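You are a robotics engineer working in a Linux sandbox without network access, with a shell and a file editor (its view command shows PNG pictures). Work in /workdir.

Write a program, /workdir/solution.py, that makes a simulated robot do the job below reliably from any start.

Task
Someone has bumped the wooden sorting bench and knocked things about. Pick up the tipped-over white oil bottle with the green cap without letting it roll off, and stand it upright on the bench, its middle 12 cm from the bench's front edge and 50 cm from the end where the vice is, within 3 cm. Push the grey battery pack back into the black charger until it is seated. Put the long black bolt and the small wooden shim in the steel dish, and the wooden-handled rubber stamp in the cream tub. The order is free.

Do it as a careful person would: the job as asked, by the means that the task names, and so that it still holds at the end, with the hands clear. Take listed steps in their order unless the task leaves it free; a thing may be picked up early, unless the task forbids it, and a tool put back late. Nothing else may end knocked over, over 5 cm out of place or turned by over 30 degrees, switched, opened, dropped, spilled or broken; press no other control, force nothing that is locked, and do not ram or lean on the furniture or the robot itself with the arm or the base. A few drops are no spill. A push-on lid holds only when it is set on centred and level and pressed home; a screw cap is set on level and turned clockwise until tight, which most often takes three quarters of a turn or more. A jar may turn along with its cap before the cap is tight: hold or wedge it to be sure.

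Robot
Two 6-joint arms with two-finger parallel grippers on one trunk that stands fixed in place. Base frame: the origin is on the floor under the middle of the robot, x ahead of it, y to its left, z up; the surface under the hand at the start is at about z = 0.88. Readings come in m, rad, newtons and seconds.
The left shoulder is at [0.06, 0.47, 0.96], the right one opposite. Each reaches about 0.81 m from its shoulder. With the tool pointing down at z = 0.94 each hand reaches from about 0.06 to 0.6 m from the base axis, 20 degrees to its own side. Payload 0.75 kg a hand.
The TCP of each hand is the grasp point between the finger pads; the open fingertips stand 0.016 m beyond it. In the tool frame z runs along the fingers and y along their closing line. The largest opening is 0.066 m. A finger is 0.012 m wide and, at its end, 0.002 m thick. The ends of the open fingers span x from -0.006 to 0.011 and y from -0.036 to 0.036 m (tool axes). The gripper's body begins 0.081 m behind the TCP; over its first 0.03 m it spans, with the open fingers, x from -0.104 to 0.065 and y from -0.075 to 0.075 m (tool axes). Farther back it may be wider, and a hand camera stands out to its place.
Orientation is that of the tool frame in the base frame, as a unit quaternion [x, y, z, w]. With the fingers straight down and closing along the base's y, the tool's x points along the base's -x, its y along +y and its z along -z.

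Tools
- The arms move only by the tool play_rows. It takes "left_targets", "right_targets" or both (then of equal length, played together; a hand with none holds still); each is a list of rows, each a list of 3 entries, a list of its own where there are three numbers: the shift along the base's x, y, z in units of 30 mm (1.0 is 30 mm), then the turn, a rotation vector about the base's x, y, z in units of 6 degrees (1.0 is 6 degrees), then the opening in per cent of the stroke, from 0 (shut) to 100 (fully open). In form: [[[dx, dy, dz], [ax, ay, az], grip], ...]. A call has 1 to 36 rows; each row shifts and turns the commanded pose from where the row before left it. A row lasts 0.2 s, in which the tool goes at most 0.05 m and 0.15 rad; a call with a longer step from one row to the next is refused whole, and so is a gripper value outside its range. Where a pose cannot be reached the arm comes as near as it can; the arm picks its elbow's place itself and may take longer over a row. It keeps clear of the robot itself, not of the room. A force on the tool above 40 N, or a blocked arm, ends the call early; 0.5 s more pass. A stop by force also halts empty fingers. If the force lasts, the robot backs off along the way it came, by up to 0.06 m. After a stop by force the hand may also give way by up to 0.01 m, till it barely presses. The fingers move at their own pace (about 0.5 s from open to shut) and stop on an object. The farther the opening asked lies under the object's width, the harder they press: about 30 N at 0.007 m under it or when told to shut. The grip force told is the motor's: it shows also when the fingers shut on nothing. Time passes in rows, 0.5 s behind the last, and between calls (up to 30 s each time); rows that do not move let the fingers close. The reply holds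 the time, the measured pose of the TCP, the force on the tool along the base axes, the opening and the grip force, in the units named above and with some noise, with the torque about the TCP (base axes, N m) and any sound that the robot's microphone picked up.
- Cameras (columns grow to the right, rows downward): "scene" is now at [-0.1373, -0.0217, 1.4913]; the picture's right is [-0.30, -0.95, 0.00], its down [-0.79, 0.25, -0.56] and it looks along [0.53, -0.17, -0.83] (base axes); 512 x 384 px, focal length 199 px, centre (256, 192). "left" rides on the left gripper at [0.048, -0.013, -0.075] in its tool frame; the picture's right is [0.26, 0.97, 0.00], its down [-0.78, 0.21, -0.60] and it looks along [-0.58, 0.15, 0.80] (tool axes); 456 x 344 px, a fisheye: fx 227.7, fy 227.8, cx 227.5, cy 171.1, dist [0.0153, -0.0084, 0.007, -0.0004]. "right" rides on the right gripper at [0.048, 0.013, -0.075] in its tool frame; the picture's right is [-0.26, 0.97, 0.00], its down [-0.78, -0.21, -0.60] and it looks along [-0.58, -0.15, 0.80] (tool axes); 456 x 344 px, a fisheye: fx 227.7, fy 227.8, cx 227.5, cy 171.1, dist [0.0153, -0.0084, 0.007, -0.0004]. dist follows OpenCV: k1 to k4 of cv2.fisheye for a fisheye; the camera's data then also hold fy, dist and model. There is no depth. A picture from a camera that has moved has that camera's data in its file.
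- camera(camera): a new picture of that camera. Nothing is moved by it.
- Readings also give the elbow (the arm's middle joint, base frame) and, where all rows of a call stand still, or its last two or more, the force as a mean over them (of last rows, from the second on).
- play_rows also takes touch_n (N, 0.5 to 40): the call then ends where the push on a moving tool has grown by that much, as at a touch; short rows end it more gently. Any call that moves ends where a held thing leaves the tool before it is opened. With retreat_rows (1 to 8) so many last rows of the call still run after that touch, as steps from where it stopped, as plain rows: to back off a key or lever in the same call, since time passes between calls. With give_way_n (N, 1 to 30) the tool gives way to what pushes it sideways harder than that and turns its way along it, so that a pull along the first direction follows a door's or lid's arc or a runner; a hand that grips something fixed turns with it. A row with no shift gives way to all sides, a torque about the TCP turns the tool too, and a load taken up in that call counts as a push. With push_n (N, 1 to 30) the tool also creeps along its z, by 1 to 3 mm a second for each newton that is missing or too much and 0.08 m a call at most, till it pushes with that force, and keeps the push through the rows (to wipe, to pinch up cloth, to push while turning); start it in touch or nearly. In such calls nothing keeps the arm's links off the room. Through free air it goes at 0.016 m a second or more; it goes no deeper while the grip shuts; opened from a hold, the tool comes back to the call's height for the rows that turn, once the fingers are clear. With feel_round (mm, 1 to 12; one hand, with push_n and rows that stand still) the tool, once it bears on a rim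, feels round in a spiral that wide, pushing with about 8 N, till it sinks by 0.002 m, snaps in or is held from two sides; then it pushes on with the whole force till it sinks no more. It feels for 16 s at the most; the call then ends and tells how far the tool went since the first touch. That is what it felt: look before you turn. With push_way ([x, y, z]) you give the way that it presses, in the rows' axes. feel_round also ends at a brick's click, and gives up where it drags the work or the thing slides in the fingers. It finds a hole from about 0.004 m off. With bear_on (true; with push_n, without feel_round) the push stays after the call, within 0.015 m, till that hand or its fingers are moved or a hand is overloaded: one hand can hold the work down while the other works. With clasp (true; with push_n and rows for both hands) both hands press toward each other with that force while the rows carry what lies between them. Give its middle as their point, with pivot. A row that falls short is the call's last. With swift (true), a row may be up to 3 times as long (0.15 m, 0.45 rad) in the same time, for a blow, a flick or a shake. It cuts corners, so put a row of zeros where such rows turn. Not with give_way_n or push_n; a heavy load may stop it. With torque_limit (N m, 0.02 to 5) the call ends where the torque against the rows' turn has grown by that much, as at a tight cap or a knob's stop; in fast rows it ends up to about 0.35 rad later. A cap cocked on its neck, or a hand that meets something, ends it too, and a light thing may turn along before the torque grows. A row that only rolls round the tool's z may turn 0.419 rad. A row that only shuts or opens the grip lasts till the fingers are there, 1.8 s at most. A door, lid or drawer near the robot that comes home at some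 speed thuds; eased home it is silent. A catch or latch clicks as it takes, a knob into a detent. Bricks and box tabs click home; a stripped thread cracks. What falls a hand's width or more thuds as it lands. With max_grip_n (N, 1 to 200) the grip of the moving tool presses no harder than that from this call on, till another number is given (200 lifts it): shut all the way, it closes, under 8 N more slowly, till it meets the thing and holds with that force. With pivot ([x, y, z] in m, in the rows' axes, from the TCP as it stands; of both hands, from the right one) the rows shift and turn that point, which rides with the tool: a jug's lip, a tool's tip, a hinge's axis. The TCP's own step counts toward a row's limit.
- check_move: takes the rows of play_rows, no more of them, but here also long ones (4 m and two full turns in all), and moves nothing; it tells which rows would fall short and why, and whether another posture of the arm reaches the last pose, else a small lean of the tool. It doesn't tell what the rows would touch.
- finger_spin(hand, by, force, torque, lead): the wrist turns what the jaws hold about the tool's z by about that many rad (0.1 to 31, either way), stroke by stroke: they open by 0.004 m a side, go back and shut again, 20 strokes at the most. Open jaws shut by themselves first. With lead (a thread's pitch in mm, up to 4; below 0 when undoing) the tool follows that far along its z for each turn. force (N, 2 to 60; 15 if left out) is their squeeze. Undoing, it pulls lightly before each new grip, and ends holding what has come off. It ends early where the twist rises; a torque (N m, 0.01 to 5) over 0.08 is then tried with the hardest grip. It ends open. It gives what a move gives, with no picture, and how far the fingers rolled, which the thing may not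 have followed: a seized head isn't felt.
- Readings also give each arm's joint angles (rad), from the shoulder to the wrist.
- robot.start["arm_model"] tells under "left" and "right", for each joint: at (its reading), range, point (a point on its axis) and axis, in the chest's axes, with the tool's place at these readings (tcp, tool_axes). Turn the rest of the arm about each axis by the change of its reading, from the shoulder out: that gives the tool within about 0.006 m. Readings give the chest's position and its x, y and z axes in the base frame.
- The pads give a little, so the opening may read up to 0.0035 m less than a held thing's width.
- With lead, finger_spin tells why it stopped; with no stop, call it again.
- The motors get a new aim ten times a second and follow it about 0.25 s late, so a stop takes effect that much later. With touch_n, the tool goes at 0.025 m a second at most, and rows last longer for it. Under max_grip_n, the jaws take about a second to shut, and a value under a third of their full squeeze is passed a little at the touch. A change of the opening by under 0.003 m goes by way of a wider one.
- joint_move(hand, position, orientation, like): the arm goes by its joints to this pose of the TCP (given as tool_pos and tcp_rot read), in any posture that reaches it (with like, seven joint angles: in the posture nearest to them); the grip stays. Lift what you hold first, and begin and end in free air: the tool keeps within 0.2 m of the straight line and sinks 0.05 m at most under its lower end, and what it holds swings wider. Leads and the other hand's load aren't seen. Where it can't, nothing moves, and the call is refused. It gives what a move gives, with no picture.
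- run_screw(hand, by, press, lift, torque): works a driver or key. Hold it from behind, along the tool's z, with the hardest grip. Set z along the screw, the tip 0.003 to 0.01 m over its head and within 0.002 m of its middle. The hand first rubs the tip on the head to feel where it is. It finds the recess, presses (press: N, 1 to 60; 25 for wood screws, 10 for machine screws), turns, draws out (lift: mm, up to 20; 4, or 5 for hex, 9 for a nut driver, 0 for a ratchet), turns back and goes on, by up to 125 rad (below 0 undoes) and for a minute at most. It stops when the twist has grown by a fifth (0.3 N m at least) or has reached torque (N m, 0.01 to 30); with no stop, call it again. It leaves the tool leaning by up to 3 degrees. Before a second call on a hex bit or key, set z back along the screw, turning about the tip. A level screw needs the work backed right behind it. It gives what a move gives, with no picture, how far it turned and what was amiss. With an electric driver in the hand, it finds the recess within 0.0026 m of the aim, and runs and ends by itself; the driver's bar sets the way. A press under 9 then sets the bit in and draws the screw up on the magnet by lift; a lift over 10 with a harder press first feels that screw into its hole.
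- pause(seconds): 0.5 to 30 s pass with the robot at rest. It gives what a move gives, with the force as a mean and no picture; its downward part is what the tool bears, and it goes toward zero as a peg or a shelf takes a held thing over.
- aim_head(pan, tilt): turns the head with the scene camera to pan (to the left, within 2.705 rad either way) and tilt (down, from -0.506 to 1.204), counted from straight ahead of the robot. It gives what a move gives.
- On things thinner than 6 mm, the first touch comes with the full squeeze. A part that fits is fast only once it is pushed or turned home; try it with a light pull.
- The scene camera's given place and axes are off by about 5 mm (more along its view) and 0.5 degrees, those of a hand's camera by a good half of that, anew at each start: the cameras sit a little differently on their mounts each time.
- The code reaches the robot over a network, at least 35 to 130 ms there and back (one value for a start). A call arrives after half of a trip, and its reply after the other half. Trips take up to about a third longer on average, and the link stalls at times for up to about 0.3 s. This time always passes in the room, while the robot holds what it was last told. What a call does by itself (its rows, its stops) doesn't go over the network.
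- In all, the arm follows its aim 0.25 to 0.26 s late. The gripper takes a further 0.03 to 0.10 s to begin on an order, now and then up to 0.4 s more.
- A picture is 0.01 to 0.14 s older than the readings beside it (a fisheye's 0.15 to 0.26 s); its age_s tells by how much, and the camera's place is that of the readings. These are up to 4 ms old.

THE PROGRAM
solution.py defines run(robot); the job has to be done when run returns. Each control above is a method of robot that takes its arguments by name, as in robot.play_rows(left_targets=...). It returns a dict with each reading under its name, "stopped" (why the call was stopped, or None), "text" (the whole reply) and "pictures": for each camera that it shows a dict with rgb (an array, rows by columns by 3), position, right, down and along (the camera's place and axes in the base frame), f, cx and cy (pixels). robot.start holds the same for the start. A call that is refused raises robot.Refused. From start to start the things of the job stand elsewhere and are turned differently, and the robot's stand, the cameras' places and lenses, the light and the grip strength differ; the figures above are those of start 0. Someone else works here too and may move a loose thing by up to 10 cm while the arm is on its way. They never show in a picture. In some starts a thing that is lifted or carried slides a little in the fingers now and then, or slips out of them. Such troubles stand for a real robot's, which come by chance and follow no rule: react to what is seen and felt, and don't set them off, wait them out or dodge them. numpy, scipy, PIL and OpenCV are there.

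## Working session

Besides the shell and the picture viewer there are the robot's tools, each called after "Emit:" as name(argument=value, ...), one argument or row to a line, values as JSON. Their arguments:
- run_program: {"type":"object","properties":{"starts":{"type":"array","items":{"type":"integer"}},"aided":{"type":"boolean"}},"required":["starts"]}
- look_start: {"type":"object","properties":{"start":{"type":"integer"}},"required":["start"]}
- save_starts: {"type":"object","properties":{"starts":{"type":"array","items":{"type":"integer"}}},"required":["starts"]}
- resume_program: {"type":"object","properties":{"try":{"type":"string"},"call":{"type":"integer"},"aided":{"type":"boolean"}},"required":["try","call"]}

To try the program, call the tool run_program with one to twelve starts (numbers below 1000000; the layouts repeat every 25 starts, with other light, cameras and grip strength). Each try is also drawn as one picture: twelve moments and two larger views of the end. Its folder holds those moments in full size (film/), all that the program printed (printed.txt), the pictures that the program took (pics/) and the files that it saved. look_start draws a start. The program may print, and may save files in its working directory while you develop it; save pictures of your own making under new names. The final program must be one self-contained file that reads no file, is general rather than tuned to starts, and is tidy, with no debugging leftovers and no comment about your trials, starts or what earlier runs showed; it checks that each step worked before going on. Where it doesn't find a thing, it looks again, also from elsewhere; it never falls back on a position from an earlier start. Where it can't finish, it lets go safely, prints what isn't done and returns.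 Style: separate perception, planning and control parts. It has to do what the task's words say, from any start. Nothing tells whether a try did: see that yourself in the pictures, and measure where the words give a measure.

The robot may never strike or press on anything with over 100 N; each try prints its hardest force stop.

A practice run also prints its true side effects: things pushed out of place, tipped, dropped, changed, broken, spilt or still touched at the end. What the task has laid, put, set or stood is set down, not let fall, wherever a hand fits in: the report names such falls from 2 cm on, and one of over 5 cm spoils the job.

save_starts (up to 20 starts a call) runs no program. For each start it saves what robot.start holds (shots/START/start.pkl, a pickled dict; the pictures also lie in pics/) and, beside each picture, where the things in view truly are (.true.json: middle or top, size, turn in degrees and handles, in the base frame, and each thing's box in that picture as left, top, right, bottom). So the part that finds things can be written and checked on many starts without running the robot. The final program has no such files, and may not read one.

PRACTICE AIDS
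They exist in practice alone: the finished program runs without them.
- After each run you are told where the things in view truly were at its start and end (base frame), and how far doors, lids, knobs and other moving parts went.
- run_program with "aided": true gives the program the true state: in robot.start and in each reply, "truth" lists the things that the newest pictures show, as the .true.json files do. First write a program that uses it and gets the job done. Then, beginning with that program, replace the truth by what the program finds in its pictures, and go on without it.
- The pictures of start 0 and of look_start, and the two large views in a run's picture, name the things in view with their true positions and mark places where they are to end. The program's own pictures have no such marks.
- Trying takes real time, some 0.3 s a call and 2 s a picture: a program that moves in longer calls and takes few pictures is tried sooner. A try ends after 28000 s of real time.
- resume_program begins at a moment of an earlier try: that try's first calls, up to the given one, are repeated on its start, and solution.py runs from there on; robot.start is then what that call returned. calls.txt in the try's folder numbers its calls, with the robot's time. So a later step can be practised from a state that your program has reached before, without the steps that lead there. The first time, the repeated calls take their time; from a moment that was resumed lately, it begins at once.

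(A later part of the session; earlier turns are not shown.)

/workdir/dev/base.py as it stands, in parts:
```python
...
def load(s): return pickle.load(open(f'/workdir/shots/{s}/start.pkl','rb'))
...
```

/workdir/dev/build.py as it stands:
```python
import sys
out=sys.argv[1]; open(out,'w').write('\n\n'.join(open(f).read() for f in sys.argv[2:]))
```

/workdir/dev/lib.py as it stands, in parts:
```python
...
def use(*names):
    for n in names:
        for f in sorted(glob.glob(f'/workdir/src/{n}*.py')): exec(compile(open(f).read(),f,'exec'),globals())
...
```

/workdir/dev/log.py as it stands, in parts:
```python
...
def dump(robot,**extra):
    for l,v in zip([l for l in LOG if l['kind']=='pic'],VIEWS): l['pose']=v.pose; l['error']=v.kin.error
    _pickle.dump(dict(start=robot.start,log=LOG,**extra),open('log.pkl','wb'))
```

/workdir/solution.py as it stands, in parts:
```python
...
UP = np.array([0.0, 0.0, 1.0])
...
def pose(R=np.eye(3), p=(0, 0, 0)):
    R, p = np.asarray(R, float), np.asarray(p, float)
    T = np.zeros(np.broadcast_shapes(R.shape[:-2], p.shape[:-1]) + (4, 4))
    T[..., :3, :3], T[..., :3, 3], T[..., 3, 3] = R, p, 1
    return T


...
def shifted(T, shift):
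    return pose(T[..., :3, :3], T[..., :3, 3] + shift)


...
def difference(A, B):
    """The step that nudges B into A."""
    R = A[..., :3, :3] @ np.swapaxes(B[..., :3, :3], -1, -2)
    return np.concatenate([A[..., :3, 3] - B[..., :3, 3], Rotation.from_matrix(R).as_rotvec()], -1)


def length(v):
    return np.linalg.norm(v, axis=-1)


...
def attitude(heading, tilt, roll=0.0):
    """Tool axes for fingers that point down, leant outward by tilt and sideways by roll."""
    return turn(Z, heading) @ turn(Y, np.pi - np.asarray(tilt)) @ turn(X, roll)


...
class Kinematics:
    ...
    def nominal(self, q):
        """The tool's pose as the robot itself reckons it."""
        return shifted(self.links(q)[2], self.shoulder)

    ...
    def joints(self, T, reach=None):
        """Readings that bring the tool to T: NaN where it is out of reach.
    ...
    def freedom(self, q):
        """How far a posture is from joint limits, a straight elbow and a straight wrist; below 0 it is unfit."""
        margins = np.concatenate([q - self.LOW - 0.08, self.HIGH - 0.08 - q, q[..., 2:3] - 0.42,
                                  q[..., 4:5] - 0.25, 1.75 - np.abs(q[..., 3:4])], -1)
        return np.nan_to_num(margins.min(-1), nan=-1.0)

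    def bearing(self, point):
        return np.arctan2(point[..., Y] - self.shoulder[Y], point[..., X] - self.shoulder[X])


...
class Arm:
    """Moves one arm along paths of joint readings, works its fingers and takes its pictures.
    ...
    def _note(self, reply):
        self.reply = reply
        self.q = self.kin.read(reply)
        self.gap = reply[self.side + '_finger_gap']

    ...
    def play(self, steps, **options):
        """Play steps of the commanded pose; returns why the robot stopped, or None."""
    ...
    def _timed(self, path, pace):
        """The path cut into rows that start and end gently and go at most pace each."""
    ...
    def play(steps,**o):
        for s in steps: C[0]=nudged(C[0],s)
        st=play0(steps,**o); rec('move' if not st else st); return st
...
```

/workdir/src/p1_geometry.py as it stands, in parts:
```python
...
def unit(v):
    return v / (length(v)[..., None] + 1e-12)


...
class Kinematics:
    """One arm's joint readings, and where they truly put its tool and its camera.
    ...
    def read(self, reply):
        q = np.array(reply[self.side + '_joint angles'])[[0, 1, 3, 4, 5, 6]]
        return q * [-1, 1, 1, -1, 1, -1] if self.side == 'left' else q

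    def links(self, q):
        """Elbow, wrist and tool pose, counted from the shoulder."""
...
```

View /workdir/tmp/a.png

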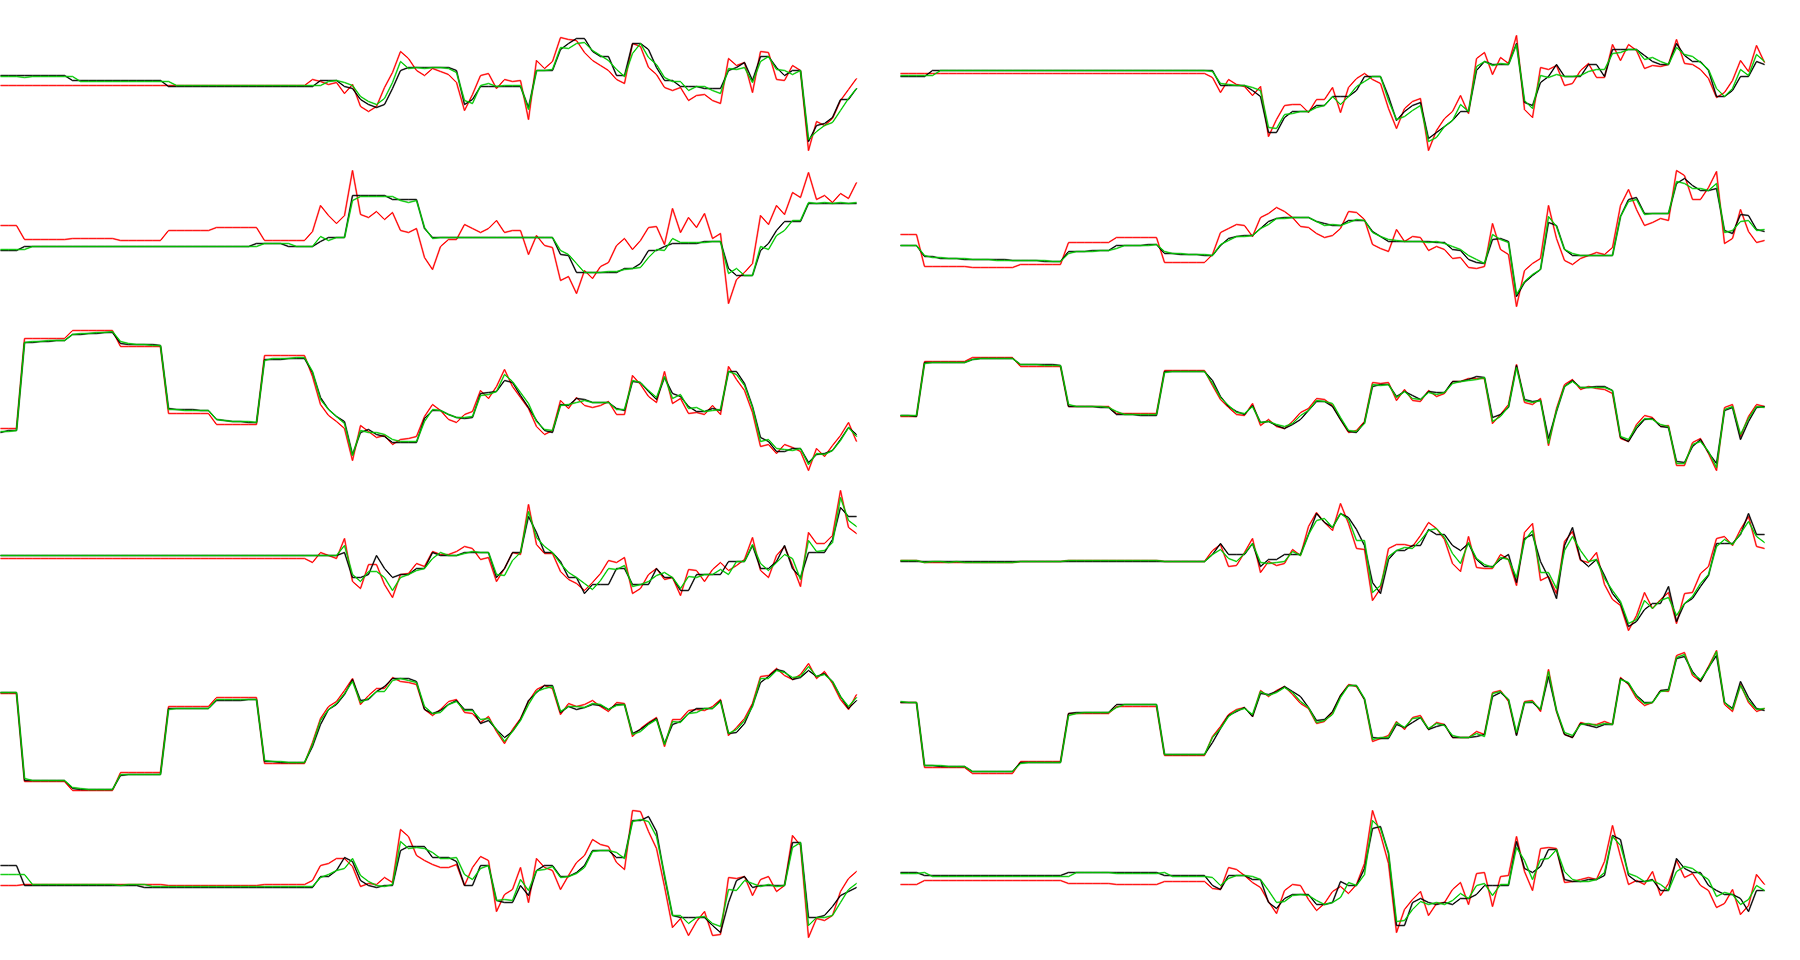

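```bash
cd /workdir && cat > dev/ex9.py <<'E'
def run(robot):
    import pickle
    out=[]; rng=np.random.default_rng(int(robot.start['right_tool_pos'][0]*1e4))
    for h in ('right','left'):
        a=Arm(robot,h); k=a.kin; s=k.sign; n=0
        T=k.nominal(a.q); r=robot.joint_move(hand=h,position=(T[:3,3]+[0,0,.01]).tolist(),orientation=Rotation.from_matrix(T[:3,:3]).as_quat().tolist(),like=robot.start[h+'_joint angles'])
        if h=='right': print(r['text'][:400])
        a._note(r); aim=k.joints(shifted(T,UP*.01)); out.append((h,0,aim,np.zeros(6),a.q,None))
        def go(g,pace):
            nonlocal aim
            path=a._timed(np.linspace(a.q,g,20),pace); lead=np.sign(g-a.q); aims=[aim]
            for b in path[1:]:
                band=np.radians([.2,.4+1.5*length(k.nominal(b)[:2,3]-k.shoulder[:2]),.6,.15,.25,.3]); goal=b+(lead-[0,1,.7,0,0,0])*band
                step=difference(k.nominal(goal),k.nominal(aims[-1])); parts=int(max(length(step[:3])/.045,length(step[3:])/.135))+1
                aims+=list(np.linspace(aims[-1],goal,parts+1)[1:])
            edge=aims[-1]; aims+=[edge,edge,edge-lead*band]; P=k.nominal(np.array(aims)); q0=a.q
            st=a.play(difference(P[1:],P[:-1])); aim=aims[-1] if not st else a.q
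            out.append((h,1,edge,g-q0,a.q,st))
        while n<9:
            p=np.array([rng.uniform(.28,.6),s*rng.uniform(-.12,.4),1.02]); p[1]=min(p[1],.1); T=pose(attitude(k.bearing(p)+rng.uniform(-1.2,1.2),rng.uniform(0,.75)),p)
            g=k.joints(T)
            if k.freedom(g)<.1 or k.freedom(k.joints(shifted(T,UP*.04)))<0: continue
            n+=1; go(k.joints(shifted(T,UP*.04)),.03); go(g,.012)
            for i in range(4):
                while True:
                    d=rng.choice([-1,1],6)*rng.uniform(.004,.02,6); 
                    if abs(k.nominal(a.q+d)[2,3]-1.02)<.015: break
                go(a.q+d,.012)
            go(k.joints(shifted(T,UP*.04)),.012)
        go(k.joints(pose(attitude(s*.9,0),[.2,.66*s,1.16])),.03)
    pickle.dump(out,open('log.pkl','wb'))
E
python3 dev/build.py solution.py src/p0* src/p1* src/p2* src/p3* src/p4* src/p5* dev/ex9.py
```

```text
(no output)
```

Emit:
run_program(
  starts=[0,2,5,7],
)

```text
start 0: the program ran to its end; ended at 290 s after 131 calls; force stops 0; side effects: none; picture: runs/011_start0/film.png
truly, at the start (base frame, m): battery charger middle [0.589, -0.253, 0.904], turned -64.0 degrees; roller bolt middle [0.382, -0.055, 0.884], turned -90.0 degrees; steel parts dish middle [0.605, -0.074, 0.901], turned 6.0 degrees; wooden shim middle [0.3, -0.17, 0.89], turned 29.0 degrees; silicone oil bottle middle [0.344, -0.437, 0.902], turned 2.0 degrees; side bench top top [0.538, -0.52, 0.88], turned -90.0 degrees; rubber stamp middle [0.35, -0.32, 0.919], turned -90.0 degrees; empty plastic tub middle [0.397, 0.108, 0.91], turned 145.0 degrees; lid middle [0.344, -0.494, 0.902], turned 2.0 degrees; vice jaw middle [0.233, 0.22, 0.95], slid to -0.0 (shut 0.0, open 0.08); parts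 scale middle [0.55, -0.5, 0.889], turned -90.0 degrees; vice screw bar middle [0.158, 0.22, 0.926], turned to -0.0 degrees (shut 0.0, open 200.0); spare battery pack middle [0.29, -0.07, 0.907], turned -90.0 degrees; ink pad middle [0.31, -0.68, 0.888], turned -90.0 degrees; battery charger plug middle [0.727, -0.25, 0.942], turned -90.0 degrees
truly, at the end (base frame, m): battery charger middle [0.589, -0.253, 0.904], turned -64.0 degrees; roller bolt middle [0.382, -0.055, 0.884], turned -90.0 degrees; steel parts dish middle [0.605, -0.074, 0.901], turned 6.0 degrees; wooden shim middle [0.3, -0.17, 0.89], turned 29.0 degrees; silicone oil bottle middle [0.344, -0.437, 0.902], turned 2.0 degrees; side bench top top [0.538, -0.52, 0.88], turned -90.0 degrees; rubber stamp middle [0.35, -0.32, 0.919], turned -90.0 degrees; empty plastic tub middle [0.44, 0.043, 0.91], turned 140.0 degrees; ink pad middle [0.31, -0.68, 0.888], turned -90.0 degrees; lid middle [0.344, -0.494, 0.902], turned 2.0 degrees; motor test switch middle [0.43, -0.8, 0.951], turned to 0.0 degrees (shut 0.0, open 60.0); parts scale tare button middle [0.464, -0.555, 0.899], slid to -0.0 (shut 0.0, open 0.002)
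truly, parts that move: vice jaw slides from 0 (shut) to 80 (open) mm: -0 at the start, -0 to -0 on the way, -0 at the end; vice screw bar turns from 0 (shut) to 200 (open) degrees: -0 at the start, -0 to -0 on the way, -0 at the end; second right small parts cabinet drawer slides from 0 (shut) to 125 (open) mm: 0 at the start, 0 to 0 on the way, 0 at the end; top right small parts cabinet drawer slides from 0 (shut) to 125 (open) mm: 0 at the start, 0 to 0 on the way, 0 at the end; third right small parts cabinet drawer slides from 0 (shut) to 125 (open) mm: 0 at the start, 0 to 0 on the way, 0 at the end; left side bench drawer slides from 0 (shut) to 385 (open) mm: 0 at the start, 0 to 0 on the way, 0 at the end; bottom right small parts cabinet drawer slides from 0 (shut) to 125 (open) mm: 0.1 at the start, 0.1 to 0.1 on the way, 0.1 at the end; second third small parts cabinet drawer slides from 0 (shut) to 125 (open) mm: 0 at the start, 0 to 0 on the way, 0 at the end
t: 0.8
left_tool_pos: [0.3003, 0.4704, 1.158]
left_tcp_rot: [0.001, 1.0, 0.0, -0.004]
left_wrist_force: [-1.5, -1.3, -2.9]
left_torque: [0.09, -0.31, 0.05]
left_finger_gap: 0.0662
left_finger_force: 0.0
left_joint angles: [-0.002, -0.337, 0.0, 1.585, 0.0, 1.901, -0.005]
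left_elbow: [0.0144, 0.469, 1.2619]
right_tool_pos: [0.3503, -0.3812, 1.1582]
right_tcp_rot: [0.0, 1.0, -0.004, -0.01]
right_wris

start 2: the program ran to its end; ended at 283 s after 131 calls; force stops 0; side effects: none; picture: runs/011_start2/film.png
truly, at the start (base frame, m): battery charger middle [0.53, -0.196, 0.904], turned -69.0 degrees; roller bolt middle [0.432, -0.005, 0.884], turned -90.0 degrees; steel parts dish middle [0.579, -0.03, 0.901], turned -93.0 degrees; wooden shim middle [0.295, -0.232, 0.89], turned 89.0 degrees; silicone oil bottle middle [0.394, -0.387, 0.902], turned 2.0 degrees; side bench top top [0.588, -0.47, 0.88], turned -90.0 degrees; rubber stamp middle [0.4, -0.27, 0.919], turned -90.0 degrees; empty plastic tub middle [0.489, 0.131, 0.91], turned 144.0 degrees; vice jaw middle [0.283, 0.27, 0.95], slid to -0.0 (shut 0.0, open 0.08); spare battery pack middle [0.34, -0.02, 0.907], turned -90.0 degrees; vice screw bar middle [0.208, 0.27, 0.926], turned to -0.0 degrees (shut 0.0, open 200.0); lid middle [0.394, -0.444, 0.902], turned 2.0 degrees
truly, at the end (base frame, m): battery charger middle [0.53, -0.196, 0.904], turned -69.0 degrees; roller bolt middle [0.432, -0.005, 0.884], turned -90.0 degrees; steel parts dish middle [0.579, -0.03, 0.901], turned -93.0 degrees; wooden shim middle [0.295, -0.232, 0.89], turned 89.0 degrees; silicone oil bottle middle [0.394, -0.387, 0.902], turned 2.0 degrees; side bench top top [0.588, -0.47, 0.88], turned -90.0 degrees; rubber stamp middle [0.4, -0.27, 0.919], turned -90.0 degrees; empty plastic tub middle [0.489, 0.131, 0.91], turned 144.0 degrees; ink pad middle [0.36, -0.63, 0.888], turned -90.0 degrees; motor test switch middle [0.48, -0.75, 0.951], turned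 to 0.0 degrees (shut 0.0, open 60.0); lid middle [0.394, -0.444, 0.902], turned 2.0 degrees; parts scale tare button middle [0.514, -0.505, 0.899], slid to -0.0 (shut 0.0, open 0.002); vice jaw middle [0.283, 0.27, 0.95], slid to -0.0 (shut 0.0, open 0.08)
truly, parts that move: vice jaw slides from 0 (shut) to 80 (open) mm: -0 at the start, -0 to -0 on the way, -0 at the end; vice screw bar turns from 0 (shut) to 200 (open) degrees: -0 at the start, -0 to -0 on the way, -0 at the end; left side bench drawer slides from 0 (shut) to 385 (open) mm: 0 at the start, 0 to 0 on the way, 0 at the end; second right small parts cabinet drawer slides from 0 (shut) to 125 (open) mm: 0 at the start, 0 to 0 on the way, 0 at the end; top right small parts cabinet drawer slides from 0 (shut) to 125 (open) mm: 0 at the start, 0 to 0 on the way, 0 at the end; third right small parts cabinet drawer slides from 0 (shut) to 125 (open) mm: 0 at the start, 0 to 0 on the way, 0 at the end; motor test switch turns from 0 (shut) to 60 (open) degrees: 0 at the start, 0 to 0 on the way, 0 at the end; second third small parts cabinet drawer slides from 0 (shut) to 125 (open) mm: 0 at the start, 0 to 0 on the way, 0 at the end
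t: 0.8
left_tool_pos: [0.3, 0.47, 1.1579]
left_tcp_rot: [0.002, 1.0, 0.001, -0.004]
left_wrist_force: [-2.1, -0.3, -2.8]
left_torque: [0.05, -0.32, 0.07]
left_finger_gap: 0.066
left_finger_force: 0.1
left_joint angles: [0.0, -0.337, 0.0, 1.585, -0.002, 1.901, -0.003]
left_elbow: [0.0167, 0.4722, 1.2652]
right_tool_pos: [0.2921, -0.2002, 1.1574]
right_tcp_rot: [-0.001, 1.0, -0.009, -0.009]
right_wr

start 5: the program crashed; ended at 142 s after 66 calls; force stops 0; side effects: none; picture: runs/011_start5/film.png
truly, at the start (base frame, m): battery charger middle [0.63, -0.225, 0.904], turned 6.0 degrees; roller bolt middle [0.482, 0.045, 0.884], turned -90.0 degrees; steel parts dish middle [0.638, -0.006, 0.901], turned -122.0 degrees; wooden shim middle [0.37, -0.179, 0.89], turned -65.0 degrees; silicone oil bottle middle [0.444, -0.337, 0.902], turned 2.0 degrees; side bench top top [0.638, -0.42, 0.88], turned -90.0 degrees; rubber stamp middle [0.45, -0.22, 0.919], turned -90.0 degrees; empty plastic tub middle [0.478, 0.171, 0.91], turned -64.0 degrees; spare battery pack middle [0.39, 0.03, 0.907], turned -90.0 degrees; vice jaw middle [0.333, 0.32, 0.95], slid to -0.0 (shut 0.0, open 0.08); vice screw bar middle [0.258, 0.32, 0.926], turned to -0.0 degrees (shut 0.0, open 200.0)
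truly, at the end (base frame, m): battery charger middle [0.63, -0.225, 0.904], turned 6.0 degrees; roller bolt middle [0.482, 0.045, 0.884], turned -90.0 degrees; steel parts dish middle [0.638, -0.006, 0.901], turned -122.0 degrees; wooden shim middle [0.37, -0.179, 0.89], turned -65.0 degrees; silicone oil bottle middle [0.444, -0.337, 0.902], turned 2.0 degrees; side bench top top [0.638, -0.42, 0.88], turned -90.0 degrees; rubber stamp middle [0.45, -0.22, 0.919], turned -90.0 degrees; empty plastic tub middle [0.478, 0.171, 0.91], turned -64.0 degrees; spare battery pack middle [0.39, 0.03, 0.907], turned -90.0 degrees; vice jaw middle [0.333, 0.32, 0.95], slid to -0.0 (shut 0.0, open 0.08); vice screw bar middle [0.258, 0.32, 0.926], turned to -0.0 degrees (shut 0.0, open 200.0); ink pad middle [0.41, -0.58, 0.888], turned -90.0 degrees; motor test switch middle [0.53, -0.7, 0.951], turned to 0.0 degrees (shut 0.0, open 60.0)
truly, parts that move: vice jaw slides from 0 (shut) to 80 (open) mm: -0 at the start, -0 to -0 on the way, -0 at the end; vice screw bar turns from 0 (shut) to 200 (open) degrees: -0 at the start, -0 to -0 on the way, -0 at the end; motor test switch turns from 0 (shut) to 60 (open) degrees: 0 at the start, 0 to 0 on the way, 0 at the end; left side bench drawer slides from 0 (shut) to 385 (open) mm: 0 at the start, 0 to 0 on the way, 0 at the end; second right small parts cabinet drawer slides from 0 (shut) to 125 (open) mm: 0 at the start, 0 to 0 on the way, 0 at the end; third right small parts cabinet drawer slides from 0 (shut) to 125 (open) mm: 0 at the start, 0 to 0 on the way, 0 at the end
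t: 0.8
left_tool_pos: [0.2812, 0.0731, 1.1522]
left_tcp_rot: [0.0, 1.0, 0.006, -0.003]
left_wrist_force: [-8.4, 15.7, -14.1]
left_torque: [-0.35, -0.21, -0.03]
left_finger_gap: 0.0662
left_finger_force: 0.2
left_joint angles: [1.063, 0.555, 0.0, 0.419, 0.0, 2.182, 1.061]
left_elbow: [0.1616, 0.2897, 1.1822]
right_tool_pos: [0.2823, -0.2134, 1.1588]
right_tcp_rot: [-0.001, 1.0, -0.008, -0.007]
righ
Traceback (most recent call last):
  File "solution.py", line 1337, in run
    T=k.nominal(a.q); r=robot.joint_move(hand=h,position=(T[:3,3]+[0,0,.01]).tolist(),orientation=Rotation.from_matrix(T[:3,:3]).as_quat().tolist(),like=robot.start[h+'_joint angles'])
                        ~~~~~~~~~~~~~~~~^^^^^^^^^^^^^^^^^^^^^^^^^^^^^^^^^^^^^^^^^^^^^^^^^^^^^^^^^^^^^^^^^^^^^^^^^^^^^^^^^^^^^^^^^^^^^^^^^^^^^^^^^^^^^^^^^^^^^^^^^^^^^^^^^^^^^^^^^^^^^^^^
Refused: it found no way there; nothing moved

start 7: the program ran to its end; ended at 280 s after 130 calls; force stops 2, the hardest at 40 N; side effects: none; picture: runs/011_start7/film.png
truly, at the start (base frame, m): battery charger middle [0.578, -0.254, 0.904], turned -171.0 degrees; roller bolt middle [0.382, -0.055, 0.884], turned -90.0 degrees; steel parts dish middle [0.514, -0.08, 0.901], turned 92.0 degrees; wooden shim middle [0.276, -0.156, 0.89], turned -33.0 degrees; silicone oil bottle middle [0.344, -0.437, 0.902], turned 2.0 degrees; side bench top top [0.538, -0.52, 0.88], turned -90.0 degrees; rubber stamp middle [0.35, -0.32, 0.919], turned -90.0 degrees; empty plastic tub middle [0.423, 0.103, 0.91], turned 36.0 degrees; lid middle [0.344, -0.494, 0.902], turned 2.0 degrees; vice jaw middle [0.233, 0.22, 0.95], slid to -0.0 (shut 0.0, open 0.08); spare battery pack middle [0.29, -0.07, 0.907], turned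 -90.0 degrees; vice screw bar middle [0.158, 0.22, 0.926], turned to -0.0 degrees (shut 0.0, open 200.0); parts scale middle [0.55, -0.5, 0.889], turned -90.0 degrees
truly, at the end (base frame, m): battery charger middle [0.578, -0.254, 0.904], turned -171.0 degrees; roller bolt middle [0.382, -0.055, 0.884], turned -90.0 degrees; steel parts dish middle [0.514, -0.08, 0.901], turned 92.0 degrees; wooden shim middle [0.276, -0.156, 0.89], turned -33.0 degrees; silicone oil bottle middle [0.344, -0.437, 0.902], turned 2.0 degrees; side bench top top [0.538, -0.52, 0.88], turned -90.0 degrees; rubber stamp middle [0.35, -0.32, 0.919], turned -90.0 degrees; empty plastic tub middle [0.423, 0.103, 0.91], turned 36.0 degrees; ink pad middle [0.31, -0.68, 0.888], turned -90.0 degrees; lid middle [0.344, -0.494, 0.902], turned 2.0 degrees; motor test switch middle [0.43, -0.8, 0.951], turned to 0.0 degrees (shut 0.0, open 60.0); parts scale tare button middle [0.464, -0.555, 0.899], slid to -0.0 (shut 0.0, open 0.002)
truly, parts that move: vice jaw slides from 0 (shut) to 80 (open) mm: -0 at the start, -0 to -0 on the way, -0 at the end; vice screw bar turns from 0 (shut) to 200 (open) degrees: -0 at the start, -0 to -0 on the way, -0 at the end; left side bench drawer slides from 0 (shut) to 385 (open) mm: 0 at the start, 0 to 0 on the way, 0 at the end; second right small parts cabinet drawer slides from 0 (shut) to 125 (open) mm: 0 at the start, 0 to 0 on the way, 0 at the end; third right small parts cabinet drawer slides from 0 (shut) to 125 (open) mm: 0 at the start, 0 to 0 on the way, 0 at the end; top right small parts cabinet drawer slides from 0 (shut) to 125 (open) mm: 0 at the start, 0 to 0 on the way, 0 at the end; second third small parts cabinet drawer slides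 from 0 (shut) to 125 (open) mm: 0 at the start, 0 to 0 on the way, 0 at the end; third third small parts cabinet drawer slides from 0 (shut) to 125 (open) mm: 0 at the start, 0 to 0 on the way, 0 at the end
t: 0.8
left_tool_pos: [0.3, 0.4703, 1.1582]
left_tcp_rot: [0.0, 1.0, -0.001, -0.004]
left_wrist_force: [-1.5, -0.1, -1.1]
left_torque: [0.04, -0.27, 0.09]
left_finger_gap: 0.0658
left_finger_force: 0.2
left_joint angles: [-0.002, -0.337, 0.0, 1.585, 0.002, 1.901, -0.003]
left_elbow: [0.0164, 0.4704, 1.2615]
right_tool_pos: [0.2846, -0.3069, 1.1596]
right_tcp_rot: [-0.001, 1.0, -0.004, -0.005]
righ
```

```bash
cd /workdir && cat > tmp/x.py <<'E'
exec(open('/workdir/dev/lib.py').read()); use('p0','p1')
from scipy.optimize import least_squares
st=pickle.load(open('shots/2/start.pkl','rb')); k=Kinematics('right',st); G=[]
for f in sorted(glob.glob('runs/011*/log.pkl')):
    O=pickle.load(open(f,'rb'))
    for h in ('right','left'):
        o=[x for x in O if x[0]==h]; print(f[9:15],h,'after joint_move',np.degrees(o[0][4]-o[0][2]),[(i,x[5][:40],x[4].round(2)) for i,x in enumerate(o) if x[5]])
        n=next((i for i,x in enumerate(o) if x[5]),len(o)); o=o[1:n]; G.append((np.array([x[2] for x in o]),np.array([x[3] for x in o]),np.array([x[4] for x in o])))
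A,D,Q=[np.vstack([g[i] for g in G]) for i in range(3)]; gi=np.concatenate([[i]*len(g[0]) for i,g in enumerate(G)]); S=np.sign(D); E=np.degrees(Q-A); long=np.abs(D).max(1)>.3
el,wr,T=k.links(Q); hand=(wr+T[:,:3,3])/2; r1=length(hand[:,:2]); r2=length((hand-el)[:,:2]); one=np.ones(len(Q))
ax3=unit(wr-el); ax4=unit(np.cross(ax3,T[:,:3,2])); tq=np.cross(T[:,:3,2],-UP); tq2=np.cross(T[:,:3,0],-UP)
F=[np.c_[one],np.c_[one,r1],np.c_[one,r2],np.c_[one,(tq*ax3).sum(1),(tq2*ax3).sum(1)],np.c_[one,(tq*ax4).sum(1),(tq2*ax4).sum(1)],np.c_[one,(tq2*T[:,:3,2]).sum(1)]]
R=np.zeros_like(E)
for j in range(6):
    M=np.c_[F[j],-S[:,j:j+1]*F[j][:,:2 if j in(1,2) else 1]]; ok=(np.abs(D[:,j])>.006)&(Q[:,2]>.7)
    co=least_squares(lambda c:(M@c-E[:,j])[ok],np.zeros(M.shape[1]),loss='soft_l1',f_scale=.15).x; R[:,j]=E[:,j]-M@co
    print(j,co,'rms',R[ok,j].std().round(2),'per arm centre',np.array([np.median(R[ok&(gi==g),j]) for g in range(len(G))]),'band',np.array([np.median((-R*S)[ok&(gi==g),j]) for g in range(len(G))]),'long',np.median((-R*S)[ok&long,j]).round(2))
P=difference(k.nominal(Q),k.nominal(Q-np.radians(R)))[:,:3]*1e3; print(P[Q[:,2]>.9].std(0),P[Q[:,2]<.9].std(0),np.percentile(r2,[5,95]))
print(np.c_[Q[:,2],np.degrees(D[:,1:3]),R,P][gi==2][7:35].round(1))
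E
python3 tmp/x.py
```

```text
start0 right after joint_move [ 0.   -0.11  1.08  0.   -0.45  0.  ] []
start0 left after joint_move [ 0.06  0.16  0.68 -0.11 -0.16  0.11] []
start2 right after joint_move [ 0.    0.15  1.   -0.   -0.46 -0.  ] []
start2 left after joint_move [ 0.23  0.05  0.85 -0.12 -0.16  0.11] []
start7 right after joint_move [-0.   -0.09  0.88  0.   -0.39  0.  ] []
start7 left after joint_move [ 0.06  0.05  0.74 -0.11 -0.16  0.  ] [(58, 'stopped in row 4 (left hand): the force ', array([-0.94,  0.75,  0.56,  0.42,  1.43, -0.81])), (62, 'stopped in row 1 (left hand): the force ', array([-0.93,  0.74,  0.68,  0.44,  1.37, -0.81]))]
0 [0.03 0.14] rms 0.13 per arm centre [-0.1  -0.12  0.05  0.07  0.03  0.05] band [-0.03 -0.   -0.03 -0.02  0.04  0.02] long 0.02
1 [-0.12  3.19  0.32  1.6 ] rms 0.19 per arm centre [-0.04 -0.08 -0.03  0.04  0.1  -0.  ] band [-0.05 -0.02 -0.08  0.03  0.09  0.11] long -0.02
2 [ 0.52 -0.48  0.53 -0.14] rms 0.26 per arm centre [ 0.03  0.07  0.07 -0.08 -0.03  0.03] band [ 0.03 -0.06  0.05 -0.01  0.01 -0.02] long -0.03
3 [-0.02  0.51 -0.03  0.13] rms 0.13 per arm centre [ 0.03  0.06 -0.01 -0.02 -0.05 -0.01] band [-0.01 -0.   -0.02  0.05  0.    0.01] long -0.0
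4 [-0.01  0.31  0.05  0.21] rms 0.2 per arm centre [-0.02  0.06 -0.04  0.07  0.02 -0.07] band [ 0.01  0.02 -0.03 -0.03 -0.02 -0.01] long -0.0
5 [-0.    0.02  0.24] rms 0.2 per arm centre [-0.15 -0.   -0.04  0.13 -0.04  0.11] band [ 0.03 -0.01 -0.01  0.01 -0.02  0.05] long 0.02
[0.93 0.79 1.13] [0.7  0.83 1.95] [0.3  0.35]
[[  0.9  29.6 -49.7   0.   -0.1   0.1   0.1   0.   -0.1  -0.7  -0.    0.6]
 [  1.1  -1.4   9.6   0.    0.   -0.    0.   -0.1  -0.1   0.1   0.4   0. ]
 [  1.1   1.1  -0.8   0.    0.2  -0.2  -0.1  -0.   -0.    0.8   0.7  -0.8]
 [  1.1  -1.1  -1.1   0.1  -0.    0.2  -0.1  -0.2  -0.1  -0.4   0.6  -0.9]
 [  1.1  -0.7   0.9   0.   -0.5   0.8  -0.   -0.6   0.1  -0.8  -0.8  -0.6]
 [  1.1   0.8  -0.8   0.1  -0.2   0.5   0.1  -0.1  -0.   -1.9  -0.2  -0.8]
 [  0.9   0.1  -8.8   0.2   0.2  -0.2  -0.1   0.    0.1  -0.4   1.6  -0.3]
 [  0.8   5.8  -7.4  -0.    0.3  -0.4   0.    0.3   0.1   0.5  -0.1  -1.1]
 [  1.   -2.3  11.   -0.   -0.   -0.    0.   -0.1  -0.2   0.5  -0.1   0.3]
 [  1.   -0.6  -0.3   0.2  -0.4   0.4  -0.2  -0.3   0.3  -1.1   0.7   1.3]
 [  1.   -1.1   0.8  -0.   -0.1   0.1  -0.   -0.   -0.1   0.   -0.5   0.5]
 [  1.    1.   -0.8  -0.   -0.1   0.2   0.1   0.1  -0.2  -1.   -0.5  -0.5]
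 [  1.   -1.1   0.6   0.    0.4  -0.5   0.   -0.   -0.2   1.7   1.1  -0.9]
 [  0.8   2.  -10.8  -0.    0.3  -0.6   0.1   0.6  -0.   -0.2  -0.1   0.6]
 [  1.3 -22.5  31.8  -0.    0.1  -0.3  -0.1   0.1   0.    0.8   0.1   0.8]
 [  1.5  -0.1   7.7  -0.   -0.1  -0.1   0.1  -0.1   0.1   0.2   0.5   1. ]
 [  1.5   0.9  -1.    0.2  -0.1   0.2  -0.2  -0.    0.1  -1.1   0.1  -0.1]
 [  1.4   1.   -0.4   0.   -0.    0.1   0.1  -0.   -0.1  -0.6   0.3  -0.1]
 [  1.5  -0.3   1.    0.1  -0.1   0.2   0.1   0.    0.   -1.3  -0.1  -0.3]
 [  1.5  -0.8   0.9   0.1  -0.   -0.   -0.1   0.1   0.2  -0.4   0.2   0.2]
 [  1.3  -1.4  -8.2   0.2  -0.3   0.1  -0.    0.    0.   -1.8   0.5   1.6]
 [  1.3   3.4  -4.5   0.1   0.2  -0.2   0.1  -0.    0.    0.8   1.   -0.7]
 [  1.4  -0.5   8.1  -0.1  -0.1   0.2   0.1  -0.1  -0.   -0.2  -0.3  -0.2]
 [  1.4   0.5   0.5  -0.2   0.2  -0.   -0.   -0.   -0.2   0.8  -1.3  -1.6]
 [  1.4   0.5  -0.6  -0.1   0.3  -0.3  -0.   -0.   -0.3   1.7  -0.4  -0.5]
 [  1.4   0.3  -0.4  -0.1  -0.1   0.4   0.   -0.1  -0.1  -0.9  -1.3  -1.3]
 [  1.4  -0.8   0.9  -0.1   0.    0.1   0.1  -0.2   0.    0.2  -0.1  -0.9]
 [  1.3  -1.8  -8.3   0.1  -0.3   0.3  -0.1  -0.2   0.1  -0.8  -0.2   0.3]]
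```

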